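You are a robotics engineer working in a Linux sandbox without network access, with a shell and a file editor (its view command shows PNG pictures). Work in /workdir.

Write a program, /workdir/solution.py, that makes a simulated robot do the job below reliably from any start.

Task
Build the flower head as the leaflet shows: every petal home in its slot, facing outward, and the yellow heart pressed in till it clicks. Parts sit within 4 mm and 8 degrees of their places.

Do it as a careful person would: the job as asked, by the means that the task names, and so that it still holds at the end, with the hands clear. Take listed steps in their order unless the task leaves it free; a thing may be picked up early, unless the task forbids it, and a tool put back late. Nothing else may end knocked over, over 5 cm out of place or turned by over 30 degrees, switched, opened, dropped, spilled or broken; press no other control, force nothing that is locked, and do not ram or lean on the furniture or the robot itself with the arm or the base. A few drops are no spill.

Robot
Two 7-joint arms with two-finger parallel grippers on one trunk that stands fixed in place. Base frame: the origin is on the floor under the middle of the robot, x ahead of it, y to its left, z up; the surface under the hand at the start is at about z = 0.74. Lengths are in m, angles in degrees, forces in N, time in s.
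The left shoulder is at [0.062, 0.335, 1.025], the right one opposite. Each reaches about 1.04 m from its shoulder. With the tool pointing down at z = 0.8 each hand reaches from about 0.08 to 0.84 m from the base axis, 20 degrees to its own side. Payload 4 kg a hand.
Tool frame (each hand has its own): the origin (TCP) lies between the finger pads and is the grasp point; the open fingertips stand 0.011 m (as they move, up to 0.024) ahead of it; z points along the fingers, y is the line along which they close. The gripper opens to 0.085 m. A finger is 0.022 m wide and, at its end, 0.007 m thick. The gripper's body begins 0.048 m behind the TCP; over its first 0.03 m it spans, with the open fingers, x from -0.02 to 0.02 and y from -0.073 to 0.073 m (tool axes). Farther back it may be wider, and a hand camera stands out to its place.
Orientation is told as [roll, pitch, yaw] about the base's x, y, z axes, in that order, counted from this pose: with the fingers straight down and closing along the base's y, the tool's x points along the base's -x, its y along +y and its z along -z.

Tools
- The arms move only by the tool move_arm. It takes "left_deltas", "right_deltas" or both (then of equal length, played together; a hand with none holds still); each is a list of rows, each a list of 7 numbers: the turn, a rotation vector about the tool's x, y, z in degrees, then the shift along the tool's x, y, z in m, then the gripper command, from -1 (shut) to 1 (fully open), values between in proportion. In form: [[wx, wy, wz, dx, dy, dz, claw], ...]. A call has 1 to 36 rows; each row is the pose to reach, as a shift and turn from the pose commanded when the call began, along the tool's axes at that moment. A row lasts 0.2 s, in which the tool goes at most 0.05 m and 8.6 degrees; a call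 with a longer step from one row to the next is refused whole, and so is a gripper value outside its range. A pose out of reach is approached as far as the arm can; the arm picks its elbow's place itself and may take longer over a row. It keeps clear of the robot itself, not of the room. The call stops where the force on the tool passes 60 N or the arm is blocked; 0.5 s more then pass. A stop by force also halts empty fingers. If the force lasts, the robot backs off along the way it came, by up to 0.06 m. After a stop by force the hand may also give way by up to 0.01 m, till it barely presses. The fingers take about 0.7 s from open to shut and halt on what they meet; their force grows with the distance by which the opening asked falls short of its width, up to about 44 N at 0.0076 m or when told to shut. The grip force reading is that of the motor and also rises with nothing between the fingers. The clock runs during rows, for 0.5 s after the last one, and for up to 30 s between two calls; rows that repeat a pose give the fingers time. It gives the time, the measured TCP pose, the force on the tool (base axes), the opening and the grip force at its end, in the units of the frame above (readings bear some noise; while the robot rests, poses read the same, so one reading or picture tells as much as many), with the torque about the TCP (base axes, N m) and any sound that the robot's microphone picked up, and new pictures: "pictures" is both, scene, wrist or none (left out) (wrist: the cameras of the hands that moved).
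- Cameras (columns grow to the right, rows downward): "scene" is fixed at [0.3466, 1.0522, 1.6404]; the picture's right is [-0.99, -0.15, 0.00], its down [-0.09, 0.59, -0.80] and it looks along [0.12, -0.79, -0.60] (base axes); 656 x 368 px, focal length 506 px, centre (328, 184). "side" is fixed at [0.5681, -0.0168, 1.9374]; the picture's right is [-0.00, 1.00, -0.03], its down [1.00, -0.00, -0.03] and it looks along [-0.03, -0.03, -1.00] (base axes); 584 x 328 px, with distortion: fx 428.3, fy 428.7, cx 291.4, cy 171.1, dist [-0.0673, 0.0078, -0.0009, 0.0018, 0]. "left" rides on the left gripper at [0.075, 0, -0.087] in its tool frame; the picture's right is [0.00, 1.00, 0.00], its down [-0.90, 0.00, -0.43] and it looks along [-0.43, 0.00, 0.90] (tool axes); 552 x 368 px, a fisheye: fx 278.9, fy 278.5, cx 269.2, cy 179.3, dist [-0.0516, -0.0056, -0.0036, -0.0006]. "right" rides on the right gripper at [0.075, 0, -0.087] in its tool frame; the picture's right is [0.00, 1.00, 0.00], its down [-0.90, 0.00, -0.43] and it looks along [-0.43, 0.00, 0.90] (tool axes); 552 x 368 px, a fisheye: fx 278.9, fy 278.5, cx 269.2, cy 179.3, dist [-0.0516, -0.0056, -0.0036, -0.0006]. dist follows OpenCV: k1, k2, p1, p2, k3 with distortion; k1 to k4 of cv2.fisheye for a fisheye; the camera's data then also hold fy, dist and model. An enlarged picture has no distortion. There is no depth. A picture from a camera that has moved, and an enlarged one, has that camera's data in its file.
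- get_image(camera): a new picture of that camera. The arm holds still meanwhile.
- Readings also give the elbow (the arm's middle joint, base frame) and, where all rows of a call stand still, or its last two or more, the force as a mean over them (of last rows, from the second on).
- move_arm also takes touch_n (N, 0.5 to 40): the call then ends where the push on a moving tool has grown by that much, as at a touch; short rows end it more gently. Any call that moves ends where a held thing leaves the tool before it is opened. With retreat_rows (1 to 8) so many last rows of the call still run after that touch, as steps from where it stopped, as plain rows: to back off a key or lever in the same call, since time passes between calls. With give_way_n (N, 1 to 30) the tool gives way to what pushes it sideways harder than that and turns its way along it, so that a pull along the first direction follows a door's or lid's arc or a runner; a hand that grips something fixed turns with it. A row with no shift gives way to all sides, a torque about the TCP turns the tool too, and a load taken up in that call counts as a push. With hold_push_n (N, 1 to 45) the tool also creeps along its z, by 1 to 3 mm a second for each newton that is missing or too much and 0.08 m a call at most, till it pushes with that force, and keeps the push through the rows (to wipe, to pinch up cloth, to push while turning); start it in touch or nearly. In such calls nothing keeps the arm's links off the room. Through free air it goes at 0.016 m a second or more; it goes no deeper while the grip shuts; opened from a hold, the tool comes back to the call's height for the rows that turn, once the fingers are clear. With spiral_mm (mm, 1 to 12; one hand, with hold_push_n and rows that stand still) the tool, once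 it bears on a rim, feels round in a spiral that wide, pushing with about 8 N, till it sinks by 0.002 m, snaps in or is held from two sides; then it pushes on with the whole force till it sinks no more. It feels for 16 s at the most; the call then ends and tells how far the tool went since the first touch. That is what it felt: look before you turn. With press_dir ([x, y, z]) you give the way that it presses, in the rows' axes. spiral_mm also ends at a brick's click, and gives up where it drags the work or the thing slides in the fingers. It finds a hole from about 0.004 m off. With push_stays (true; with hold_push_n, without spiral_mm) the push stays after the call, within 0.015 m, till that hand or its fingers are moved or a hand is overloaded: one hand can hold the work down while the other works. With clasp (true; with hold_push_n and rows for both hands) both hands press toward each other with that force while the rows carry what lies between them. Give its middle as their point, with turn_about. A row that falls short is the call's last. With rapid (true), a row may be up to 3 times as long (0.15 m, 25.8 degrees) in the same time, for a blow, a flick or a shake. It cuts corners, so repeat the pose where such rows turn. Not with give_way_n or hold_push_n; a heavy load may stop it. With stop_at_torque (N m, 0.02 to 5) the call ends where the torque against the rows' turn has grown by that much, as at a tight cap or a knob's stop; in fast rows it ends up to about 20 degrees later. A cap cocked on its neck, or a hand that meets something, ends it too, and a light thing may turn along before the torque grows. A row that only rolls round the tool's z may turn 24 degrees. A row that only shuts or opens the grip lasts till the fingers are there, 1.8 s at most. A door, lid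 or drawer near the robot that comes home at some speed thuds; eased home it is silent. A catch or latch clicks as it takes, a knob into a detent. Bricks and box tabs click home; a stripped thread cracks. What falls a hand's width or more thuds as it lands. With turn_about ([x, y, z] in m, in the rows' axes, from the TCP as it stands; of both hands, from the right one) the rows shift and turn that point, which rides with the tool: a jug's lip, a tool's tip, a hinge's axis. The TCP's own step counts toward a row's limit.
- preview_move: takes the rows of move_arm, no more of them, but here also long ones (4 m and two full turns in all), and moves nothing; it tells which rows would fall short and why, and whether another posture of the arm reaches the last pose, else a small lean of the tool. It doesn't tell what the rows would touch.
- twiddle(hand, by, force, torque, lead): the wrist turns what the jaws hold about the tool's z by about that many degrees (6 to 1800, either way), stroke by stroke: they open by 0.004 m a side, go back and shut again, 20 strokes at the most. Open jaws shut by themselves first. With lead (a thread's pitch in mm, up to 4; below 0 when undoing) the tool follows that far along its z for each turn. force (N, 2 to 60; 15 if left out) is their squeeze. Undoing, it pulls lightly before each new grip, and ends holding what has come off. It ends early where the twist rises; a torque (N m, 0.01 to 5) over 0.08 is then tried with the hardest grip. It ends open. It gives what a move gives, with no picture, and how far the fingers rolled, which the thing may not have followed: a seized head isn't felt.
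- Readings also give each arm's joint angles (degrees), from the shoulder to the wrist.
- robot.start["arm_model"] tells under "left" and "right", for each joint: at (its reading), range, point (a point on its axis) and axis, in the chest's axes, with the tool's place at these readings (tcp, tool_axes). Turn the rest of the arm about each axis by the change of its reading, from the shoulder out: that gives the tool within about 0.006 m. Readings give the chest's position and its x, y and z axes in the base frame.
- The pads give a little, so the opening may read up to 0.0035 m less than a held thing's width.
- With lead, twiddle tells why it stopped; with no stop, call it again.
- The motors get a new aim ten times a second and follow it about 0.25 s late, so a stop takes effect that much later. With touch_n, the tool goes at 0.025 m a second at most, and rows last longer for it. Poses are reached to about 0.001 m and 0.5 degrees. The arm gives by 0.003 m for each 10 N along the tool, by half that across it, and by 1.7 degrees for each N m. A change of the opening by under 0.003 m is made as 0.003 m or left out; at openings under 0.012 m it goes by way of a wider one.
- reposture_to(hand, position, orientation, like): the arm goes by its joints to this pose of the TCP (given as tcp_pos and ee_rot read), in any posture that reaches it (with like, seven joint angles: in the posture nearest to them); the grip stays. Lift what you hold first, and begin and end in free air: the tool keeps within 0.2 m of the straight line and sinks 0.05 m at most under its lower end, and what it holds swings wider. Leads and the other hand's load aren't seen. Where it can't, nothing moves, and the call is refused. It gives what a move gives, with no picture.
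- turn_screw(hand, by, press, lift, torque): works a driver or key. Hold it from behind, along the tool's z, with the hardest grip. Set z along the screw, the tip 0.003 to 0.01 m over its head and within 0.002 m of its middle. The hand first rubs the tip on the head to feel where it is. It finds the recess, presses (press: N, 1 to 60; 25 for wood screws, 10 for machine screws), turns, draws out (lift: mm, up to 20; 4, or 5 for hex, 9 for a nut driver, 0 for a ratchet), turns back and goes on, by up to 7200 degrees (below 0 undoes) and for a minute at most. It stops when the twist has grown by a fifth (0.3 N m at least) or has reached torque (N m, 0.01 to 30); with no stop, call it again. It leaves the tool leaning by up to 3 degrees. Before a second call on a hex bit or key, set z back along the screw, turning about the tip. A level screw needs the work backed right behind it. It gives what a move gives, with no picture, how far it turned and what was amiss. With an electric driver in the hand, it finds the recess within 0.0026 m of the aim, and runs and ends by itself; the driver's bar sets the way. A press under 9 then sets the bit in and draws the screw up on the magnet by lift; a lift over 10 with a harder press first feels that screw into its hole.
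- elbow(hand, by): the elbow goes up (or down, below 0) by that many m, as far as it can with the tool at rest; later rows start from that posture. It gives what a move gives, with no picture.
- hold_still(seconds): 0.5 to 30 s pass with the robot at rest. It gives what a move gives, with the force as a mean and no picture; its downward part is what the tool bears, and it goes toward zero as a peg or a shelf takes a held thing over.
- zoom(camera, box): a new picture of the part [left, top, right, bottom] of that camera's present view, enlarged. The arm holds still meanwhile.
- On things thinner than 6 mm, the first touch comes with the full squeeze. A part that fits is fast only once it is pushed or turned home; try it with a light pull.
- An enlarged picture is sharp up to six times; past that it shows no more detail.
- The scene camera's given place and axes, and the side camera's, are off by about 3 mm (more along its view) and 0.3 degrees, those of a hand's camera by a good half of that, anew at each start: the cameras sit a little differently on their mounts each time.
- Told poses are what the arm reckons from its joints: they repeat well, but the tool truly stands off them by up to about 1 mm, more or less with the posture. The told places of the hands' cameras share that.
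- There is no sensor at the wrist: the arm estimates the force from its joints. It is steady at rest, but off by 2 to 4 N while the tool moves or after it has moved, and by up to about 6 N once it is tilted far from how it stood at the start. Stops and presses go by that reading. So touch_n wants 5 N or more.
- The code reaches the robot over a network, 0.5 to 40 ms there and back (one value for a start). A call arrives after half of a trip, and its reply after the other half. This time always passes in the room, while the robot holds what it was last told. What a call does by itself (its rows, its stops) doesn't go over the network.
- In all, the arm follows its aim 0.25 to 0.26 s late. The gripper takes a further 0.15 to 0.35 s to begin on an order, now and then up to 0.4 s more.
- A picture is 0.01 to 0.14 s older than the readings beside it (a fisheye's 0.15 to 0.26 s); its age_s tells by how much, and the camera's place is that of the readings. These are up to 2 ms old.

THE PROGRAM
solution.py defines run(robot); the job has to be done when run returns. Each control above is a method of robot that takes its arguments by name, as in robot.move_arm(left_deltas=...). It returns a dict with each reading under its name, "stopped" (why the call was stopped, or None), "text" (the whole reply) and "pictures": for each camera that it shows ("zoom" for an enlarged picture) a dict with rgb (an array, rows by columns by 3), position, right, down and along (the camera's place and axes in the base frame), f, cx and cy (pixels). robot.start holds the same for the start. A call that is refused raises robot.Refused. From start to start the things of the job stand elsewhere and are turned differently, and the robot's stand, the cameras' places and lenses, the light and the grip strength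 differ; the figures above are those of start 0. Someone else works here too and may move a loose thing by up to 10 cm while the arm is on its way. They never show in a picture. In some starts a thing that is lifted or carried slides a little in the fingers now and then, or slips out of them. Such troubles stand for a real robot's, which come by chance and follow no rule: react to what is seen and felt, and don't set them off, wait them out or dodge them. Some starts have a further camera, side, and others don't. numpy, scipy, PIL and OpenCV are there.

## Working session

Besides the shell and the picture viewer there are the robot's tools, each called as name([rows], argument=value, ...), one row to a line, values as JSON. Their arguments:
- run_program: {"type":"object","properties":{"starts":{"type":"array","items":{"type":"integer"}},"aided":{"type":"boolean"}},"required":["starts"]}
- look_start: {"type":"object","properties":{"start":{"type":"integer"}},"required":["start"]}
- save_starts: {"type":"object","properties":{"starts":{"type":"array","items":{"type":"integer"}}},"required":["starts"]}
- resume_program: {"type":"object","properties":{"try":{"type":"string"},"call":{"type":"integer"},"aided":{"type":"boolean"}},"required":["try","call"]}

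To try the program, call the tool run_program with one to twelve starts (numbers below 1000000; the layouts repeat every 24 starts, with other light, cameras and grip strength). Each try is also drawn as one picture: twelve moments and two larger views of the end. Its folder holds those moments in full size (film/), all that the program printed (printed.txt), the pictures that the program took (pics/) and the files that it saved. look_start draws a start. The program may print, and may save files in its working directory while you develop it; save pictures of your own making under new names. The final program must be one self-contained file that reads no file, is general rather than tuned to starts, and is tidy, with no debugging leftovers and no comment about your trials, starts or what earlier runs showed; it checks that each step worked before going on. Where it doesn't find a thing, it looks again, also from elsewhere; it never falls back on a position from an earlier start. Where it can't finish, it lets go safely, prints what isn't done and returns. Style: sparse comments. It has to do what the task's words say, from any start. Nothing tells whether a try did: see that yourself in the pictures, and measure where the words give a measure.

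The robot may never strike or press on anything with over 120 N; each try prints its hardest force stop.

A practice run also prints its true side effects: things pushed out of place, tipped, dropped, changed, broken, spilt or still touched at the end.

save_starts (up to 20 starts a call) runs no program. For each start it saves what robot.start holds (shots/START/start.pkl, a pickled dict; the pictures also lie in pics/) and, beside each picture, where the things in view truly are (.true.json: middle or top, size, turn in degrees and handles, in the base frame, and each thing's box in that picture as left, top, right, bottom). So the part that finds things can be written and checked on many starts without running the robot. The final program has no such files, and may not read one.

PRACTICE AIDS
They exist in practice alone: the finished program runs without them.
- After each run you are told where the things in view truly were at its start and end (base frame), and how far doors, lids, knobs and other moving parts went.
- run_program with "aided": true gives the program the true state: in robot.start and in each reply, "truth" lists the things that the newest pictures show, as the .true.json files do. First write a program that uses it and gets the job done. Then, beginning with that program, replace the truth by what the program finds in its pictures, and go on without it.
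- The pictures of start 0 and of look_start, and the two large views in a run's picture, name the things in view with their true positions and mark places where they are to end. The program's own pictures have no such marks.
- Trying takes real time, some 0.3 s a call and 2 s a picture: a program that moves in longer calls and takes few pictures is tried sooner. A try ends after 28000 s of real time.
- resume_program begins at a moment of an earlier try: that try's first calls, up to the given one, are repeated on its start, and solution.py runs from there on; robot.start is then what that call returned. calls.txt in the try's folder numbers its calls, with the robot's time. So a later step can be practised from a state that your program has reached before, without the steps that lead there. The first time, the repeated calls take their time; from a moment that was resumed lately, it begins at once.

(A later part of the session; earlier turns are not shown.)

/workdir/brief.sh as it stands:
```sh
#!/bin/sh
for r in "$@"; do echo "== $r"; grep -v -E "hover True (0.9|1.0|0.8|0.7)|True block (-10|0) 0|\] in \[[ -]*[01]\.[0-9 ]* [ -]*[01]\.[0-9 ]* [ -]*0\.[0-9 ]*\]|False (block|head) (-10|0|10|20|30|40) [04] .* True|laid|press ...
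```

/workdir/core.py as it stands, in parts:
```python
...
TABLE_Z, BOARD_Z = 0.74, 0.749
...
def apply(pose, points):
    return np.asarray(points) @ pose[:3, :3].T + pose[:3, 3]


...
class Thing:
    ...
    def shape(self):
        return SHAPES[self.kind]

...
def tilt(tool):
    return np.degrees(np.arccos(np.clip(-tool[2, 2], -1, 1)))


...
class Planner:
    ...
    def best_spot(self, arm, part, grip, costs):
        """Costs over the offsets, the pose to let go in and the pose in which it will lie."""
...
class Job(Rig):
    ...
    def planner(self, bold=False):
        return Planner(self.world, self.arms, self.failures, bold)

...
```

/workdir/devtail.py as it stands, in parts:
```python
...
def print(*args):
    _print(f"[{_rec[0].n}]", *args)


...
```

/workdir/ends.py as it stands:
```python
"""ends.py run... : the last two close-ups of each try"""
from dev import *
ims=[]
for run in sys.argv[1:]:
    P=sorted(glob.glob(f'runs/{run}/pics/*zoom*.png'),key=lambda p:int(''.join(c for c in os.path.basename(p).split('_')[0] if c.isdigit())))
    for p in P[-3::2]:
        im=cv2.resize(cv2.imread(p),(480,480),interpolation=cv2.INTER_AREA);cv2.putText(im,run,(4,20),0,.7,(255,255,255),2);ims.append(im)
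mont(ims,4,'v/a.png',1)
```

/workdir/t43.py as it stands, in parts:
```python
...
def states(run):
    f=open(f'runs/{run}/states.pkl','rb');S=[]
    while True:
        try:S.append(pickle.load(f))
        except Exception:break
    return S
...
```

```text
[358] PICK right medium petal True block -10 0 12 [7.5 0.  1.5] 2.2 True
[381] hover True 0.94 78.0 [ 0.4  0.1  0.3  0.6  0.4 -0.1]
[386] in [ 0.1  0.1 -0.4]
[390] PICK right medium petal True block 10 0 8 [ 6.   0.  -1.5] 4.5 True
[406] hover True 0.92 131.0 [ 0.8 -0.   0.2  0.5  0.1  0. ]
[411] in [ 0.1  0.1 -0.3]
[415] PICK right medium petal True block 30 0 28 [6.  0.  1.5] 9.0 False
[447] laid
[447] PICK right medium petal False block 0 0 47 [7.5 0.  0. ] 3.4 True
[464] hover True 0.91 111.0 [ 0.5  0.3  1.2 -0.3  0.1  0.2]
[469] in [-0.4  0.3 -0.2]
[482] PICK right small petal False block 0 0 61 [7.5 0.  3. ] 2.2 True
[497] hover True 0.9 61.0 [ 0.6  0.  -2.6  0.1  1.2 -0.2]
[502] in [-0.   0.3 -0.3]
[506] PICK right small petal False block 10 0 60 [6.  0.  1.5] 2.7 True
[524] hover False 0.35 54.0 [0. 0. 0. 0. 0. 0.]
[530] hover True 0.93 123.0 [ 0.8  0.1  0.6  0.2 -0.3  0.5]
[535] in [ 0.7 -0.1 -0.3]
[539] PICK right small petal False block 0 0 62 [7.5 0.  3. ] 3.0 True
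[561] hover True 0.87 69.0 [ 1.  -0.1 -0.4  0.   0.4  0. ]
[566] in [-0.3  0.7 -0.3]
[570] PICK right small petal True block 0 0 3 [7.5 0.  3. ] 1.7 True
[585] hover True 0.98 49.0 [ 0.3 -0.  -0.2  0.1 -0.6  0. ]
[590] in [ 0.6 -0.2 -0.1]
[594] PICK right small petal False block 10 8 57 [7.5 0.  3. ] 6.1 True
[614] hover True 0.9 102.0 [ 1.4  0.1  0.7 -0.4 -1.8 -0.6]
[619] in [ 0.9 -0.1 -0.2]
[632] PICK right heart False head 30 0 50 [-1.5  0.  -3. ] 2.8 True
[657] hover True 0.98 177.0 [ 1.1  1.3 -0.7  0.2  0.1 -5.1]
[662] press 17 False
[663] press 25 True
[663] in [-0.4  0.  -0.3]
[677] The flower head is built.
cpu 112 calls 681 refused 1

start 23: the program ran to its end; ended at 2117 s after 980 calls; force stops 0; side effects: none; picture: runs/038_start23/film.png
truly, at the start (base frame, m): flower hub middle [0.571, 0.072, 0.792], turned -90.0 degrees; large flower petal middle [0.413, 0.564, 0.744], turned 34.0 degrees; large flower petal middle [0.552, 0.453, 0.774], turned -90.0 degrees; large flower petal middle [0.665, 0.453, 0.774], turned -90.0 degrees; large flower petal middle [0.438, 0.359, 0.774], turned -90.0 degrees; large flower petal middle [0.551, 0.359, 0.774], turned -90.0 degrees; large flower petal middle [0.664, 0.359, 0.774], turned -90.0 degrees; large flower petal middle [0.791, 0.393, 0.744], turned 118.0 degrees; medium flower petal middle [0.576, -0.139, 0.783], turned -90.0 degrees; medium flower petal middle [0.576, -0.228, 0.783], turned -90.0 degrees; medium flower petal middle [0.576, -0.317, 0.783], turned -90.0 degrees; medium flower petal middle [0.676, -0.139, 0.783], turned -90.0 degrees; medium flower petal middle [0.676, -0.228, 0.783], turned -90.0 degrees; medium flower petal middle [0.676, -0.317, 0.783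], turned -90.0 degrees; small flower petal middle [0.419, -0.177, 0.757], turned -88.0 degrees; small flower petal middle [0.427, 0.098, 0.751], turned 54.0 degrees
truly, at the end (base frame, m): flower hub middle [0.568, 0.071, 0.792], turned -89.0 degrees; large flower petal middle [0.508, -0.005, 0.833], turned -128.0 degrees; large flower petal middle [0.47, 0.071, 0.833], turned -179.0 degrees; large flower petal middle [0.655, 0.03, 0.833], turned -25.0 degrees; large flower petal middle [0.654, 0.115, 0.833], turned 26.0 degrees; large flower petal middle [0.59, -0.023, 0.833], turned -77.0 degrees; large flower petal middle [0.588, 0.166, 0.833], turned 78.0 degrees; large flower petal middle [0.506, 0.147, 0.833], turned 129.0 degrees; medium flower petal middle [0.568, -0.002, 0.849], turned -89.0 degrees; medium flower petal middle [0.504, 0.034, 0.849], turned -149.0 degrees; medium flower petal middle [0.504, 0.108, 0.849], turned 151.0 degrees; medium flower petal middle [0.632, 0.036, 0.849], turned -29.0 degrees; medium flower petal middle [0.567, 0.145, 0.849], turned 91.0 degrees; medium flower petal middle [0.631, 0.109, 0.849], turned 31.0 degrees; small flower petal middle [0.521, 0.071, 0.861], turned -179.0 degrees; small flower petal middle [0.553, 0.115, 0.861], turned 109.0 degrees
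-0.3  0.3 -0. ]
[426] in [ 0.4  0.5 -0.2]
[430] PICK right medium petal True block 0 0 2 [7.5 0.  0. ] 2.7 True
[445] hover True 0.85 80.0 [-0.3 -0.   1.3 -0.4  0.4 -0.2]
[450] in [0.1 0.2 0. ]
[454] PICK right medium petal True block 0 0 2 [7.5 0.  0. ] 3.1 True
[471] hover True 0.95 130.0 [-0.2 -0.3  1.3  0.3 -0.3  0.6]
[476] in [ 0.7 -0.4 -0.4]
[480] PICK right medium petal True block 10 0 8 [ 6.   0.  -1.5] 4.7 True
[495] hover True 0.9 93.0 [ 0.1 -0.1  0.6  1.5  0.7  0.2]
[500] in [ 0.5 -0.2 -0.2]
[515] PICK right small petal False block 0 0 62 [7.5 0.  3. ] 2.0 True
[534] hover True 0.74 65.0 [ 1.7  0.3  0.7 -0.2  0.8 -0. ]
[539] in [ 0.3 -0.4 -0.2]
[543] PICK left small petal False block 0 0 62 [7.5 0.  3. ] 2.0 True
[564] hover True 0.81 59.0 [-0.5 -0.1  0.1  0.  -0.1 -0.1]
[569] in [ 0.8 -0.1 -0.2]
[573] PICK left small petal False block 0 0 62 [7.5 0.  3. ] 3.4 True
[593] hover True 0.94 36.0 [ 0.5  0.  -0.5  0.   0.4 -0. ]
[598] in [ 0.8 -0.7  0.3]
[602] PICK right small petal False block 75 0 12 [3.  0.  1.5] 4.4 False
[632] laid
[632] PICK right small petal False block 0 0 62 [7.5 0.  3. ] 2.8 True
[650] hover True 0.97 30.0 [ 0.1 -0.   0.7  0.1 -0.2  0. ]
[655] in [-0.2 -0.2 -0.2]
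[659] PICK right small petal False block 75 0 7 [0. 0. 0.] 5.8 False
[687] laid
[687] PICK right small petal False block 0 0 62 [7.5 0.  3. ] 2.8 True
[703] hover True 0.94 121.0 [ 1.7  0.   1.1 -0.2  0.5  0.3]
[708] in [ 0.4 -0.2  0.2]
[723] PICK left heart False head 20 0 57 [ 0.   0.  -1.5] 1.9 True
[735] Setback: the left hand didn't arrive: stopped in row 11 (left hand): the held thing left the tool; the commanded pose is now the measured one.
[738] Setback: a part slipped out of the fingers.
[779] unexplained [] missing []
[779] found {3: 1} [(3, [518.0, 338.0, 799.0], [-70.0, 0.0, 180.0])]
[779] PICK left heart False head -180 0 0 [0.  0.  4.5] 8.3 False
[807] laid
[807] PICK left heart False head -180 0 0 [0.  0.  4.5] 8.4 False
[835] laid
[835] PICK left heart False head -180 0 0 [0.  0.  4.5] 8.4 False
[869] Setback: the heart isn't where it was laid.
[911] unexplained [] missing []
[911] found {3: 1} [(3, [437.0, -390.0, 795.0], [91.0, 0.0, 163.0])]
[911] PICK right heart False head 165 0 2 [0.  0.  4.5] 6.5 False
[940] laid
[940] PICK right heart False head 30 0 51 [-1.5  0.  -3. ] 4.2 True
[958] hover True 0.93 176.0 [ 0.4  1.4  1.   0.1 -0.1  4.8]
[963] press 17 True
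[963] in [-0.1  0.4 -0.1]
[978] The flower head is built.
cpu 204 calls 980 refused 0

start 38: the program ran to its end; ended at 1743 s after 789 calls; force stops 0; side effects: none; picture: runs/038_start38/film.png
truly, at the start (base frame, m): flower hub middle [0.576, 0.123, 0.792], turned 173.0 degrees; large flower petal middle [0.53, 0.456, 0.761], turned -92.0 degrees; large flower petal middle [0.649, 0.428, 0.774], turned -91.0 degrees; large flower petal middle [0.793, 0.486, 0.747], turned 172.0 degrees; large flower petal middle [0.535, 0.335, 0.774], turned -91.0 degrees; large flower petal middle [0.648, 0.334, 0.774], turned -91.0 degrees; large flower petal middle [0.761, 0.332, 0.774], turned -91.0 degrees; large flower petal middle [0.759, 0.238, 0.774], turned -91.0 degrees; medium flower petal middle [0.666, -0.164, 0.783], turned -91.0 degrees; medium flower petal middle [0.665, -0.253, 0.783], turned -91.0 degrees; medium flower petal middle [0.664, -0.342, 0.783], turned -91.0 degrees; medium flower petal middle [0.766, -0.166, 0.783], turned -91.0 degrees; medium flower petal middle [0.765, -0.255, 0.783], turned -91.0 degrees; medium flower petal middle [0.862, -0.395, 0.742], turned -51.0 degrees; small flower petal middle [0.514, -0.031, 0.751], turned 111.0 degrees; small flower petal middle [0.625, -0.031, 0.751], turned 129.0 degrees
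truly, at the end (base frame, m): flower hub middle [0.568, 0.117, 0.792], turned 174.0 degrees; large flower petal middle [0.5, 0.186, 0.833], turned 135.0 degrees; large flower petal middle [0.517, 0.035, 0.833], turned -122.0 degrees; large flower petal middle [0.579, 0.214, 0.833], turned 84.0 degrees; large flower petal middle [0.651, 0.169, 0.833], turned 32.0 degrees; large flower petal middle [0.472, 0.106, 0.833], turned -174.0 degrees; large flower petal middle [0.601, 0.026, 0.833], turned -71.0 degrees; large flower petal middle [0.66, 0.085, 0.833], turned -19.0 degrees; medium flower petal middle [0.525, 0.058, 0.849], turned -126.0 degrees; medium flower petal middle [0.495, 0.126, 0.849], turned 174.0 degrees; medium flower petal middle [0.598, 0.05, 0.849], turned -66.0 degrees; medium flower petal middle [0.612, 0.176, 0.849], turned 54.0 degrees; medium flower petal middle [0.641, 0.109, 0.849], turned -6.0 degrees; medium flower petal middle [0.539, 0.185, 0.849], turned 114.0 degrees; small flower petal middle [0.591, 0.077, 0.861], turned -60.0 degrees; small flower petal middle [0.574, 0.164, 0.861], turned 84.0 degrees
 0.1]
[270] in [ 0.  -0.3  0.3]
[274] PICK left large petal True block 0 4 4 [ 7.5  0.  -1.5] 3.5 True
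[292] hover True 0.94 115.0 [-0.5  0.1  0.4 -0.5  0.8  0.1]
[297] in [ 0.2 -0.1 -0.1]
[312] PICK right medium petal True block -10 0 12 [7.5 0.  1.5] 2.1 True
[332] hover True 0.93 75.0 [-0.4  0.   0.9 -0.6  0.6  0.1]
[337] in [ 0.2  0.3 -0.2]
[341] PICK right medium petal True block -10 0 12 [7.5 0.  1.5] 2.2 True
[358] hover True 0.91 129.0 [-0.7  0.   0.9 -0.9  0.4  0.6]
[363] in [0.6 0.6 0. ]
[367] PICK right medium petal True block -10 0 12 [7.5 0.  1.5] 2.2 True
[382] hover True 0.95 42.0 [ 2.6 -0.   1.4 -0.  -0.8 -0.1]
[386] NOT IN [ 1.3 -0.9 14.2]
[393] hover True 0.83 47.0 [-3.2  0.1  0.8 -0.   2.4  0.1]
[398] in [-0.4  0.7  0.4]
[402] PICK right medium petal True block 0 8 8 [7.5 0.  1.5] 9.2 False
[432] laid
[432] PICK left medium petal False block 0 0 47 [7.5 0.  0. ] 3.2 True
[452] hover True 0.97 60.0 [-0.1  0.1  1.1 -0.5  0.5  0.3]
[457] in [ 0.5 -0.3 -0.3]
[461] PICK right medium petal True block 10 8 11 [ 6.   0.  -1.5] 6.3 True
[480] hover True 0.89 101.0 [ 0.4 -0.2 -0.3 -2.4  0.7 -0.6]
[485] in [-0.   0.1  0.2]
[489] PICK right medium petal False block 75 0 27 [-1.5  0.   1.5] 8.9 False
[521] laid
[521] PICK left medium petal False block 0 0 47 [7.5 0.  0. ] 3.2 True
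[543] hover True 0.88 86.0 [ 0.4 -0.  -0.4  0.5  0.2 -0.1]
[548] in [ 0.1  0.2 -0.4]
[565] PICK left small petal False block 0 0 62 [7.5 0.  3. ] 2.1 True
[584] hover True 0.97 31.0 [ 1.3  0.1 -0.3  0.1 -1.  -0. ]
[589] in [ 0.1 -0.  -0.2]
[593] PICK left small petal False block 0 0 62 [7.5 0.  3. ] 2.1 True
[617] hover True 0.95 98.0 [0.1 0.1 0.4 0.1 0.3 0.1]
[622] in [ 0.1 -0.2  0.1]
[626] PICK right small petal True block 0 0 3 [7.5 0.  3. ] 1.8 True
[645] hover True 0.91 66.0 [-0.6  0.   0.9 -0.4 -0.1 -0.4]
[650] in [-0.6  0.6  0.2]
[654] PICK right small petal False block 20 0 42 [6. 0. 0.] 4.6 True
[672] hover True 0.93 106.0 [ 0.4  0.2  1.5  0.7 -0.1  0.2]
[677] in [-0.3  0.   0.1]
[681] PICK right small petal False block 60 0 7 [-9.  0.  6.] 4.6 False
[710] laid
[710] PICK right small petal False block 0 0 62 [7.5 0.  3. ] 3.6 True
[727] hover True 0.94 90.0 [ 0.8 -0.   1.2  0.2  0.1 -0. ]
[732] in [ 0.8  0.1 -0.2]
[747] PICK right heart False head 30 0 53 [-1.5  0.  -3. ] 2.7 True
[766] hover True 0.93 177.0 [ 1.8 -0.2  0.1 -0.  -0.3  3.2]
[771] press 17 False
[772] press 25 True
[772] in [ 0.9  1.3 -0.6]
[787] The flower head is built.
cpu 172 calls 789 refused 1

start 102: the program ran to its end; ended at 1584 s after 767 calls; force stops 0; side effects: none; picture: runs/038_start102/film.png
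truly, at the start (base frame, m): flower hub middle [0.483, 0.104, 0.792], turned -134.0 degrees; large flower petal middle [0.397, 0.481, 0.774], turned -90.0 degrees; large flower petal middle [0.51, 0.481, 0.774], turned -90.0 degrees; large flower petal middle [0.623, 0.481, 0.774], turned -90.0 degrees; large flower petal middle [0.397, 0.387, 0.774], turned -90.0 degrees; large flower petal middle [0.51, 0.387, 0.774], turned -90.0 degrees; large flower petal middle [0.623, 0.387, 0.774], turned -90.0 degrees; large flower petal middle [0.786, 0.372, 0.744], turned -3.0 degrees; medium flower petal middle [0.535, -0.111, 0.783], turned -90.0 degrees; medium flower petal middle [0.535, -0.2, 0.783], turned -90.0 degrees; medium flower petal middle [0.535, -0.289, 0.783], turned -90.0 degrees; medium flower petal middle [0.753, -0.255, 0.742], turned -98.0 degrees; medium flower petal middle [0.635, -0.2, 0.783], turned -90.0 degrees; medium flower petal middle [0.635, -0.289, 0.783], turned -90.0 degrees; small flower petal middle [0.448, -0.113, 0.79], turned -90.0 degrees; small flower petal middle [0.33, -0.319, 0.747], turned -101.0 degrees
truly, at the end (base frame, m): flower hub middle [0.482, 0.104, 0.792], turned -134.0 degrees; large flower petal middle [0.386, 0.091, 0.833], turned -172.0 degrees; large flower petal middle [0.491, 0.201, 0.833], turned 85.0 degrees; large flower petal middle [0.574, 0.074, 0.833], turned -18.0 degrees; large flower petal middle [0.516, 0.013, 0.833], turned -70.0 degrees; large flower petal middle [0.563, 0.157, 0.833], turned 33.0 degrees; large flower petal middle [0.412, 0.171, 0.833], turned 136.0 degrees; large flower petal middle [0.432, 0.021, 0.833], turned -121.0 degrees; medium flower petal middle [0.553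, 0.086, 0.849], turned -14.0 degrees; medium flower petal middle [0.502, 0.033, 0.849], turned -74.0 degrees; medium flower petal middle [0.431, 0.051, 0.849], turned -134.0 degrees; medium flower petal middle [0.533, 0.157, 0.849], turned 46.0 degrees; medium flower petal middle [0.411, 0.122, 0.849], turned 166.0 degrees; medium flower petal middle [0.461, 0.174, 0.849], turned 106.0 degrees; small flower petal middle [0.502, 0.146, 0.861], turned 64.0 degrees; small flower petal middle [0.448, 0.136, 0.861], turned 136.0 degrees
.0, 69.0]), (2, [452.0, -190.0, 762.0], [179.0, 2.0, 54.0]), (2, [350.0, -48.0, 758.0], [128.0, 0.0, 68.0])]
[303] PICK left large petal False block 30 0 1 [-4.5  0.   0. ] 3.2 True
[320] hover True 0.89 108.0 [ 0.5  0.4  1.1  0.1 -0.4  0.2]
[325] in [ 0.1 -0.2 -0.4]
[338] PICK right medium petal True block -10 0 12 [7.5 0.  1.5] 2.1 True
[357] hover True 0.88 116.0 [-0.6 -0.   0.7  0.4  0.   0.3]
[362] in [-0.2  0.1  0.2]
[366] PICK right medium petal True block -10 0 12 [7.5 0.  1.5] 2.1 True
[381] hover True 0.97 60.0 [-0.8 -0.   0.9 -0.2  0.8  0.1]
[386] in [0.1 0.6 0.2]
[390] PICK right medium petal True block -10 0 13 [7.5 0.  1.5] 2.1 True
[407] hover True 0.97 92.0 [ 0.5  0.   0.6  0.2  0.1 -0.1]
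[412] in [-0.4 -0.7 -0.2]
[416] PICK right medium petal True block -10 0 12 [7.5 0.  1.5] 2.1 True
[434] hover True 0.88 85.0 [ 1.  -0.   0.1  0.   0.5  0.1]
[439] in [ 0.1  0.5 -0.2]
[443] PICK right medium petal True block -10 0 12 [7.5 0.  1.5] 2.4 True
[458] hover True 0.95 133.0 [ 0.6  0.1 -2.6  0.7  3.1 -0. ]
[463] in [ 0.7  0.8 -0.6]
[467] PICK right medium petal False block 45 4 4 [7.5 0.  7.5] 7.0 False
[500] laid
[500] PICK left medium petal False block 0 0 47 [7.5 0.  0. ] 3.2 True
[517] hover True 0.94 94.0 [-0.2 -0.1  1.   0.4 -0.   0.1]
[522] in [ 0.5 -0.5 -0.4]
[535] PICK right small petal False block 10 0 59 [6.  0.  1.5] 2.9 True
[555] hover True 0.21 82.0 [ 2.8  0.1  0.1  0.3 -0.5 -0.2]
[560] in [ 0.2  0.4 -0.5]
[564] PICK right small petal False block 20 0 48 [6. 0. 0.] 3.8 True
[581] hover True 0.93 103.0 [-0.1  0.1 -0.7 -0.2 -0.5  0.4]
[586] in [-0.7  0.1 -0.6]
[590] PICK left small petal True block 0 0 3 [7.5 0.  3. ] 1.6 True
[610] hover True 0.94 34.0 [-0.6 -0.  -0.3 -0.  -1.6  0.1]
[615] in [ 0.4  0.2 -0.2]
[619] PICK right small petal True block 0 0 3 [7.5 0.  3. ] 1.5 True
[638] hover True 0.97 30.0 [-0.3 -0.2 -0.3  0.  -1.9 -0. ]
[643] in [-0.2  0.3 -0.6]
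[647] PICK left small petal False block 30 15 27 [-6.  0.  0.] 11.7 False
[679] laid
[679] PICK left small petal False block 0 0 62 [7.5 0.  3. ] 2.9 True
[696] hover True 0.94 81.0 [ 0.5 -0.1 -0.4  0.1 -0.4 -0.1]
[700] NOT IN [-0.2 -0.4 14.6]
[707] hover True 0.92 109.0 [-0.2 -0.  -0.   0.1  0.1  0.2]
[712] in [ 0.4  0.7 -0.4]
[728] PICK left heart False head 20 0 60 [ 0.   0.  -1.5] 1.7 True
[743] hover True 0.97 170.0 [ 1.4  0.4 -0.3  0.2 -0.1 -4.6]
[748] press 17 False
[749] press 25 True
[749] in [ 0.   0.1 -0.5]
[762] The flower head is built.
cpu 146 calls 767 refused 0
```

```bash
cd /workdir; W=260 ./brief.sh 038_start21 038_start20 038_start102 038_start18 | cut -c1-260; python3 ends.py 038_start18 038_start19 038_start20 038_start21 038_start22 038_start23 038_start38 038_start102
```

```text
== 038_start21
[62] unexplained [] missing []
[62] found {0: 7, 1: 6, 3: 1, 2: 5} [(3, [514.0, 306.0, 764.0], [-21.0, 0.0, 80.0]), (0, [417.0, 538.0, 755.0], [-95.0, 14.0, 24.0]), (2, [423.0, -191.0, 760.0], [-2.0, 0.0, 53.0]), (1, [797.0, -193.0, 752.0], [-22.0, 0.0, 48.0]), (2, [485.0, -332.0, 758.0], [
[479] Setback: a part slipped out of the fingers.
[519] unexplained [] missing []
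[519] found {3: 1, 2: 5, 1: 1} [(3, [495.0, 422.0, 766.0], [123.0, 0.0, 82.0]), (2, [423.0, -190.0, 763.0], [-2.0, 1.0, 53.0]), (2, [402.0, -44.0, 760.0], [-60.0, 1.0, 63.0]), (2, [608.0, 6.0, 760.0], [-89.0, 0.0, 62.0]), (2, [486.0, -331.0, 759.0], [165.0, -0
[519] PICK left medium petal False blade 45 0 17 [1.5 0.  4.5] 16.3 False
[590] unexplained [] missing []
[590] found {3: 1, 2: 5, 1: 1} [(3, [494.0, 422.0, 765.0], [123.0, 0.0, 81.0]), (2, [422.0, -190.0, 762.0], [-2.0, 1.0, 53.0]), (2, [485.0, -331.0, 759.0], [165.0, 1.0, 62.0]), (2, [402.0, -44.0, 760.0], [-60.0, 1.0, 62.0]), (2, [608.0, 6.0, 759.0], [-89.0, 0.
[590] PICK left medium petal False blade 30 0 37 [0. 0. 3.] 18.8 False
[661] unexplained [] missing []
[661] found {3: 1, 1: 1, 2: 5} [(3, [495.0, 422.0, 764.0], [123.0, 0.0, 80.0]), (1, [640.0, 405.0, 762.0], [16.0, -0.0, -120.0]), (2, [423.0, -191.0, 761.0], [-2.0, 0.0, 52.0]), (2, [485.0, -332.0, 758.0], [165.0, 2.0, 62.0]), (2, [608.0, 6.0, 758.0], [-89.0, 
[661] PICK left medium petal False tip 0 0 0 [0. 0. 0.] 14.4 True
[714] unexplained [] missing []
[714] found {3: 1, 2: 5, 1: 1} [(3, [495.0, 421.0, 762.0], [123.0, 0.0, 80.0]), (2, [422.0, -191.0, 761.0], [-2.0, -0.0, 53.0]), (2, [485.0, -332.0, 758.0], [165.0, 2.0, 62.0]), (2, [402.0, -45.0, 757.0], [-60.0, 0.0, 61.0]), (2, [608.0, 6.0, 758.0], [-89.0, 1
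[714] PICK left medium petal False blade 45 0 49 [-1.5  0.   4.5] 18.5 False
[786] unexplained [] missing []
[786] found {3: 1, 2: 5, 1: 1} [(3, [494.0, 422.0, 765.0], [123.0, 0.0, 79.0]), (2, [485.0, -331.0, 759.0], [165.0, 1.0, 62.0]), (2, [423.0, -190.0, 762.0], [-2.0, 0.0, 53.0]), (2, [402.0, -44.0, 759.0], [-60.0, 0.0, 62.0]), (2, [608.0, 6.0, 759.0], [-90.0, 0.
[786] PICK left medium petal False blade -45 0 50 [0.  0.  4.5] 19.0 False
[859] unexplained [array([ 765., -400.,  757.])] missing []
[859] found {3: 1, 2: 5, 1: 1} [(3, [495.0, 422.0, 764.0], [123.0, 0.0, 81.0]), (2, [423.0, -190.0, 762.0], [-2.0, 1.0, 53.0]), (2, [485.0, -331.0, 758.0], [164.0, -0.0, 61.0]), (2, [608.0, 6.0, 759.0], [-89.0, 1.0, 62.0]), (2, [402.0, -44.0, 759.0], [-60.0, 0
[859] PICK left medium petal False blade 45 0 50 [-1.5  0.   4.5] 18.0 False
[929] unexplained [] missing []
[929] found {3: 1, 2: 5, 1: 1} [(3, [494.0, 422.0, 766.0], [123.0, 0.0, 80.0]), (2, [423.0, -190.0, 762.0], [-2.0, 1.0, 53.0]), (2, [402.0, -44.0, 760.0], [-60.0, 0.0, 62.0]), (2, [485.0, -331.0, 759.0], [165.0, 1.0, 62.0]), (2, [608.0, 7.0, 759.0], [-89.0, 1.
[929] PICK left medium petal False blade -45 0 50 [0.  0.  4.5] 19.6 False
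[959] PICK left medium petal False blade -60 0 23 [1.5 0.  4.5] 16.0 False
[987] PICK left medium petal False blade -60 0 22 [1.5 0.  4.5] 16.0 False
[1015] PICK left medium petal False blade -60 0 22 [1.5 0.  4.5] 16.0 False
[1191]    home? True (2, 1) 1 0.97 [-1.6  0.1  1.5 -0.1  0.6  0.4]
[1218] NOT IN [ 1.1  0.1 14.1]
[1285] The flower head is built.
cpu 503 calls 1289 refused 3
== 038_start20
[62] unexplained [] missing []
[62] found {0: 7, 1: 6, 2: 5, 3: 1} [(3, [610.0, -13.0, 763.0], [94.0, 0.0, 77.0]), (2, [422.0, -161.0, 749.0], [-69.0, 2.0, 56.0]), (2, [532.0, -96.0, 757.0], [100.0, -0.0, 61.0]), (2, [466.0, -387.0, 757.0], [-122.0, 1.0, 68.0]), (2, [552.0, -338.0, 757.0], 
[444] PICK right medium petal True block -15 4 17 [-7.5  0.   1.5] 11.8 False
[446] Setback: no way for the right hand.
[446] PICK right medium petal True block -15 8 19 [-7.5  0.   3. ] 14.1 False
[446] Setback: no way for the right hand.
[446] PICK right medium petal True block -15 4 17 [-7.5  0.   1.5] 16.8 False
[446] Setback: no way for the right hand.
[488] unexplained [array([ 825., -455.,  757.])] missing []
[488] found {1: 1, 2: 5, 3: 1} [(3, [472.0, -333.0, 777.0], [90.0, 0.0, 92.0]), (2, [711.0, -50.0, 758.0], [-150.0, 0.0, 62.0]), (2, [421.0, -160.0, 750.0], [-69.0, 1.0, 56.0]), (2, [465.0, -387.0, 755.0], [-122.0, 0.0, 68.0]), (2, [552.0, -338.0, 757.0], [-89
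[505] hover True 0.4 97.0 [-0.3 -0.   0.2  0.8  0.3  0.2]
[573] hover False 0.29 102.0 [0. 0. 0. 0. 0. 0.]
[582] in [ 0.3  0.2 -1. ]
[655] hover False 0.4 85.0 [0. 0. 0. 0. 0. 0.]
[687] Setback: the heart isn't where it was.
[728] unexplained [] missing []
[728] found {3: 1} [(3, [471.0, -332.0, 763.0], [90.0, 0.0, 78.0])]
[767] The flower head is built.
cpu 194 calls 771 refused 0
== 038_start102
[63] unexplained [] missing []
[63] found {0: 7, 1: 6, 2: 5, 3: 1} [(3, [363.0, 263.0, 765.0], [124.0, -0.0, 81.0]), (0, [747.0, 374.0, 756.0], [-4.0, 0.0, 32.0]), (1, [758.0, -219.0, 753.0], [-98.0, -0.0, 47.0]), (2, [452.0, -190.0, 761.0], [179.0, 2.0, 54.0]), (2, [350.0, -48.0, 759.0], [
[260] Setback: a part slipped out of the fingers.
[303] unexplained [] missing []
[303] found {1: 6, 2: 5, 3: 1, 0: 1} [(3, [460.0, 287.0, 764.0], [91.0, 0.0, 80.0]), (0, [612.0, 388.0, 763.0], [-161.0, 0.0, 31.0]), (1, [757.0, -219.0, 753.0], [-98.0, -0.0, 47.0]), (2, [337.0, -287.0, 760.0], [-101.0, 0.0, 69.0]), (2, [452.0, -190.0, 762.0]
[555] hover True 0.21 82.0 [ 2.8  0.1  0.1  0.3 -0.5 -0.2]
[647] PICK left small petal False block 30 15 27 [-6.  0.  0.] 11.7 False
[700] NOT IN [-0.2 -0.4 14.6]
[762] The flower head is built.
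cpu 146 calls 767 refused 0
== 038_start18
[62] unexplained [] missing []
[62] found {0: 7, 1: 6, 3: 1, 2: 5} [(3, [438.0, 98.0, 762.0], [96.0, 0.0, 78.0]), (1, [746.0, -319.0, 750.0], [-4.0, 0.0, 48.0]), (0, [823.0, 252.0, 752.0], [55.0, 1.0, 32.0]), (2, [347.0, -226.0, 757.0], [8.0, 0.0, 62.0]), (2, [419.0, -436.0, 757.0], [-31.0,
[309] PICK left large petal False block 45 15 19 [-1.5  0.   0. ] 7.2 False
[764] in [ 0.5 -0.2 -2.2]
[779] The flower head is built.
cpu 151 calls 781 refused 0
```

View /workdir/v/a.png

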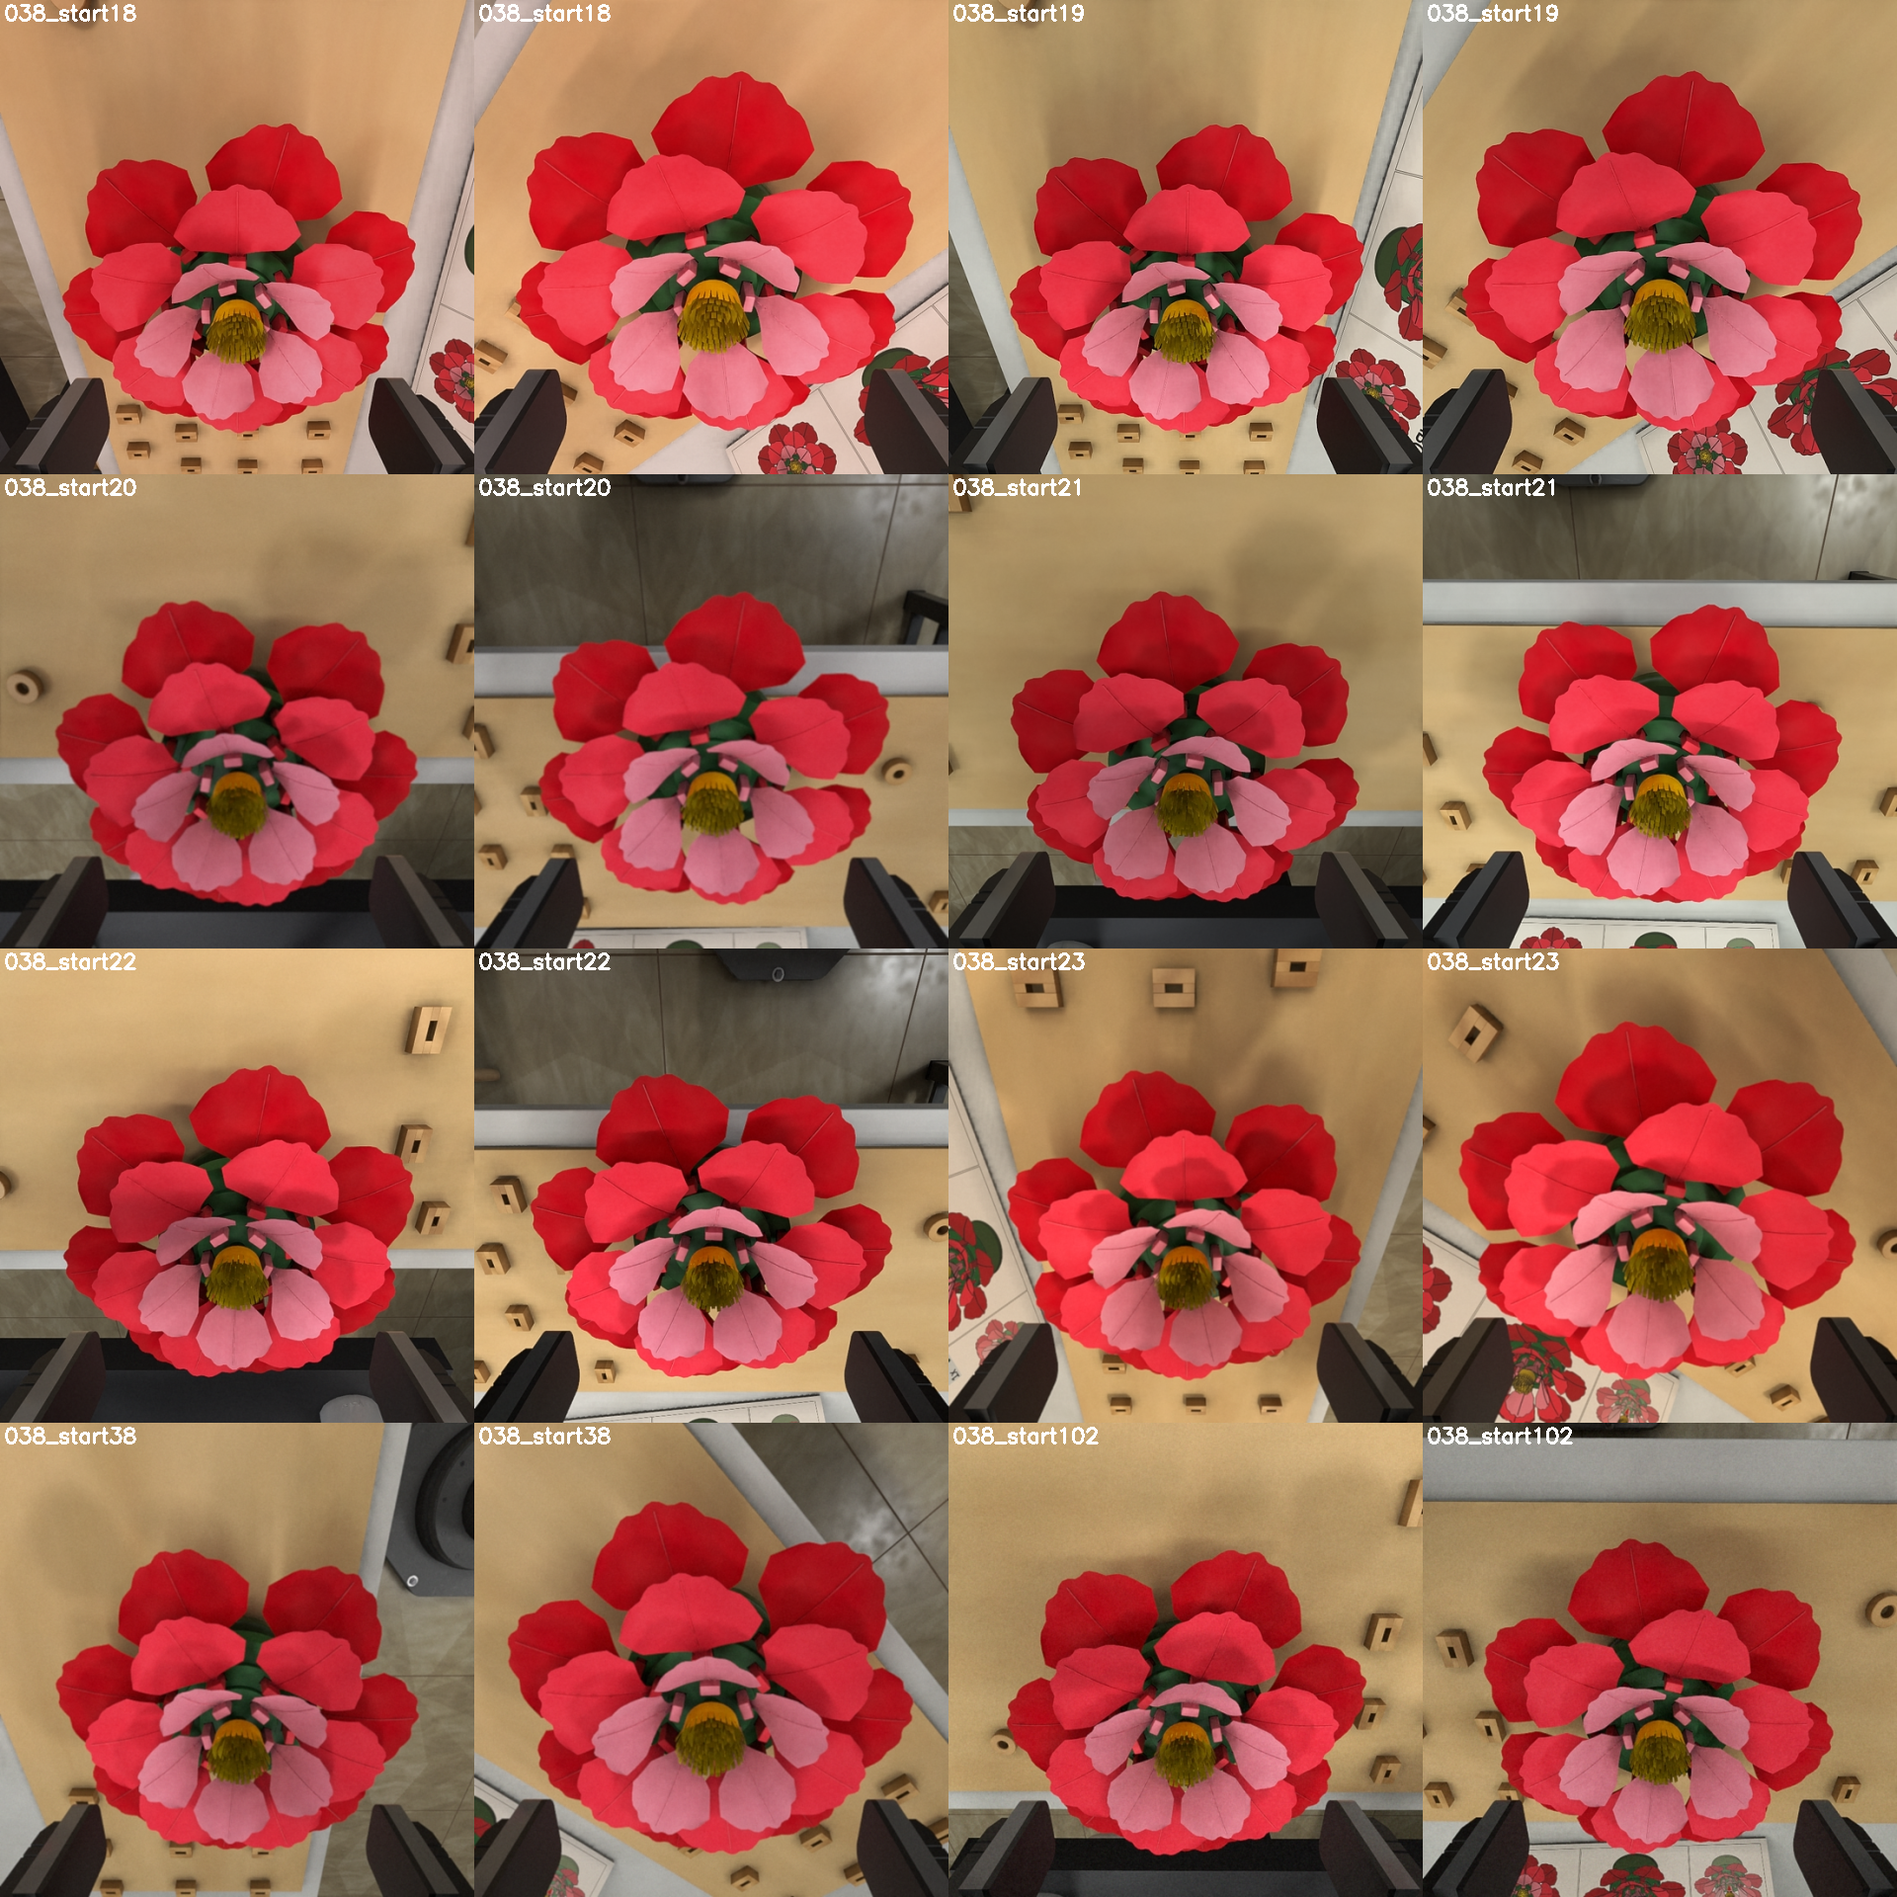

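```bash
cd /workdir; awk -F'[][]' '$2>=465 && $2<=1045' runs/038_start21/printed.txt | grep -v unexpl | sed -E 's/\(([23]), \[[^)]*\)(, )?//g' | cut -c1-200; cat > t46.py <<'E'
"""the release poses of staged parts"""
from t43 import *
run=sys.argv[1];a,b=map(int,sys.argv[2].split('-'))
eul=lambda T:Rotation.from_matrix(T[:3,:3]).as_euler('ZXY',degrees=True).round()
for n,s in states(run):
    if not a<=n<=b: continue
    j=Job.__new__(Job);j.__dict__.update(pickle.loads(s))
    for arm in j.arms:
        if arm.held:
            c,pose,rest=j.planner().best_spot(arm,arm.held,arm.grip,np.zeros(1))
            print(n,arm.held.kind,arm.grip.hold,arm.grip.lean,'was',(arm.held.pose[:3,3]*1000).round(),eul(arm.held.pose),'w',arm.width,'release',(pose[:3,3]*1000).round(),eul(pose),'tilt',round(tilt(pose@arm.grip.settled)),'gap',round(1000*(apply(pose,arm.held.shape.cloud)[:,2].min()-BOARD_Z),1),c)
E
python3 t46.py 038_start21 500-1040; python3 t46.py 038_start23 770-935
```

```text
[479] Setback: a part slipped out of the fingers.
[519] found {3: 1, 2: 5, 1: 1} [(1, [616.0, 307.0, 756.0], [-70.0, -44.0, -90.0])]
[519] PICK left medium petal False blade 45 0 17 [1.5 0.  4.5] 16.3 False
[547] Setback: the medium petal isn't where it was laid.
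[590] found {3: 1, 2: 5, 1: 1} [(1, [653.0, 458.0, 753.0], [65.0, -0.0, -91.0])]
[590] PICK left medium petal False blade 30 0 37 [0. 0. 3.] 18.8 False
[622] Setback: the medium petal isn't where it was laid.
[661] found {3: 1, 1: 1, 2: 5} [(1, [640.0, 405.0, 762.0], [16.0, -0.0, -120.0]), ]
[661] PICK left medium petal False tip 0 0 0 [0. 0. 0.] 14.4 True
[714] found {3: 1, 2: 5, 1: 1} [(1, [627.0, 409.0, 751.0], [-73.0, -0.0, -90.0]), ]
[714] PICK left medium petal False blade 45 0 49 [-1.5  0.   4.5] 18.5 False
[745] Setback: the medium petal isn't where it was laid.
[786] found {3: 1, 2: 5, 1: 1} [(1, [654.0, 454.0, 752.0], [86.0, -0.0, -90.0]), ]
[786] PICK left medium petal False blade -45 0 50 [0.  0.  4.5] 19.0 False
[817] Setback: the medium petal isn't where it was laid.
[859] found {3: 1, 2: 5, 1: 1} [(1, [639.0, 487.0, 752.0], [-26.0, 0.0, -90.0]), ]
[859] PICK left medium petal False blade 45 0 50 [-1.5  0.   4.5] 18.0 False
[889] Setback: the medium petal isn't where it was laid.
[929] found {3: 1, 2: 5, 1: 1} [(1, [655.0, 456.0, 753.0], [69.0, 0.0, -91.0])]
[929] PICK left medium petal False blade -45 0 50 [0.  0.  4.5] 19.6 False
[959] laid
[959] PICK left medium petal False blade -60 0 23 [1.5 0.  4.5] 16.0 False
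[987] laid
[987] PICK left medium petal False blade -60 0 22 [1.5 0.  4.5] 16.0 False
[1015] laid
[1015] PICK left medium petal False blade -60 0 22 [1.5 0.  4.5] 16.0 False
[1043] laid
[1043] PICK left medium petal False block 0 0 47 [7.5 0.  0. ] 3.9 True
529 1 blade 45 was [616. 307. 756.] [-70. -43. -90.] w 0.0036 release [645. 466. 776.] [180. -69.  28.] tilt 50 gap 1.0 [11.463]
601 1 blade 30 was [652. 457. 753.] [ 65.  -0. -91.] w 0.0028 release [651. 414. 776.] [120. -69.  28.] tilt 64 gap 1.0 [13.174]
725 1 blade 45 was [628. 408. 752.] [-74.  -0. -90.] w 0.0036 release [645. 466. 776.] [180. -69.  28.] tilt 50 gap 1.0 [11.491]
797 1 blade -45 was [654. 453. 753.] [ 87.  -0. -91.] w 0.0036 release [651. 482. 777.] [-120.   69.   28.] tilt 50 gap 1.0 [12.582]
870 1 blade 45 was [639. 486. 753.] [-26.   0. -90.] w 0.0036 release [645. 466. 776.] [180. -69.  28.] tilt 50 gap 1.0 [11.475]
940 1 blade -45 was [656. 455. 753.] [ 70.  -1. -90.] w 0.0036 release [651. 482. 777.] [-120.   69.   28.] tilt 50 gap 1.0 [11.926]
969 1 blade -60 was [649. 484. 761.] [-80.  65. -16.] w 0.0036 release [651. 482. 777.] [-120.   69.   28.] tilt 37 gap 1.0 [10.971]
997 1 blade -60 was [650. 484. 760.] [-78.  66. -19.] w 0.0036 release [651. 482. 777.] [-120.   69.   28.] tilt 37 gap 1.0 [10.971]
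1025 1 blade -60 was [650. 484. 760.] [-80.  65. -19.] w 0.0036 release [651. 482. 777.] [-120.   69.   28.] tilt 37 gap 1.0 [10.971]
789 3 head -180 was [518. 338. 800.] [-95.   0. 180.] w 0.0421 release [499. 407. 801.] [120.   0. 141.] tilt 39 gap 1.0 [8.269]
817 3 head -180 was [480. 440. 800.] [-138.    0.  180.] w 0.0417 release [499. 407. 801.] [120.   0. 141.] tilt 39 gap 1.0 [8.268]
845 3 head -180 was [474. 450. 800.] [-99.   0. 180.] w 0.0417 release [ 441. -316.  801.] [-90.   0. 141.] tilt 39 gap 1.0 [8.339]
921 3 head 165 was [ 435. -391.  795.] [ 81.   0. 162.] w 0.0421 release [ 441. -309.  793.] [-90.  -0. 121.] tilt 44 gap 1.0 [6.509]
```

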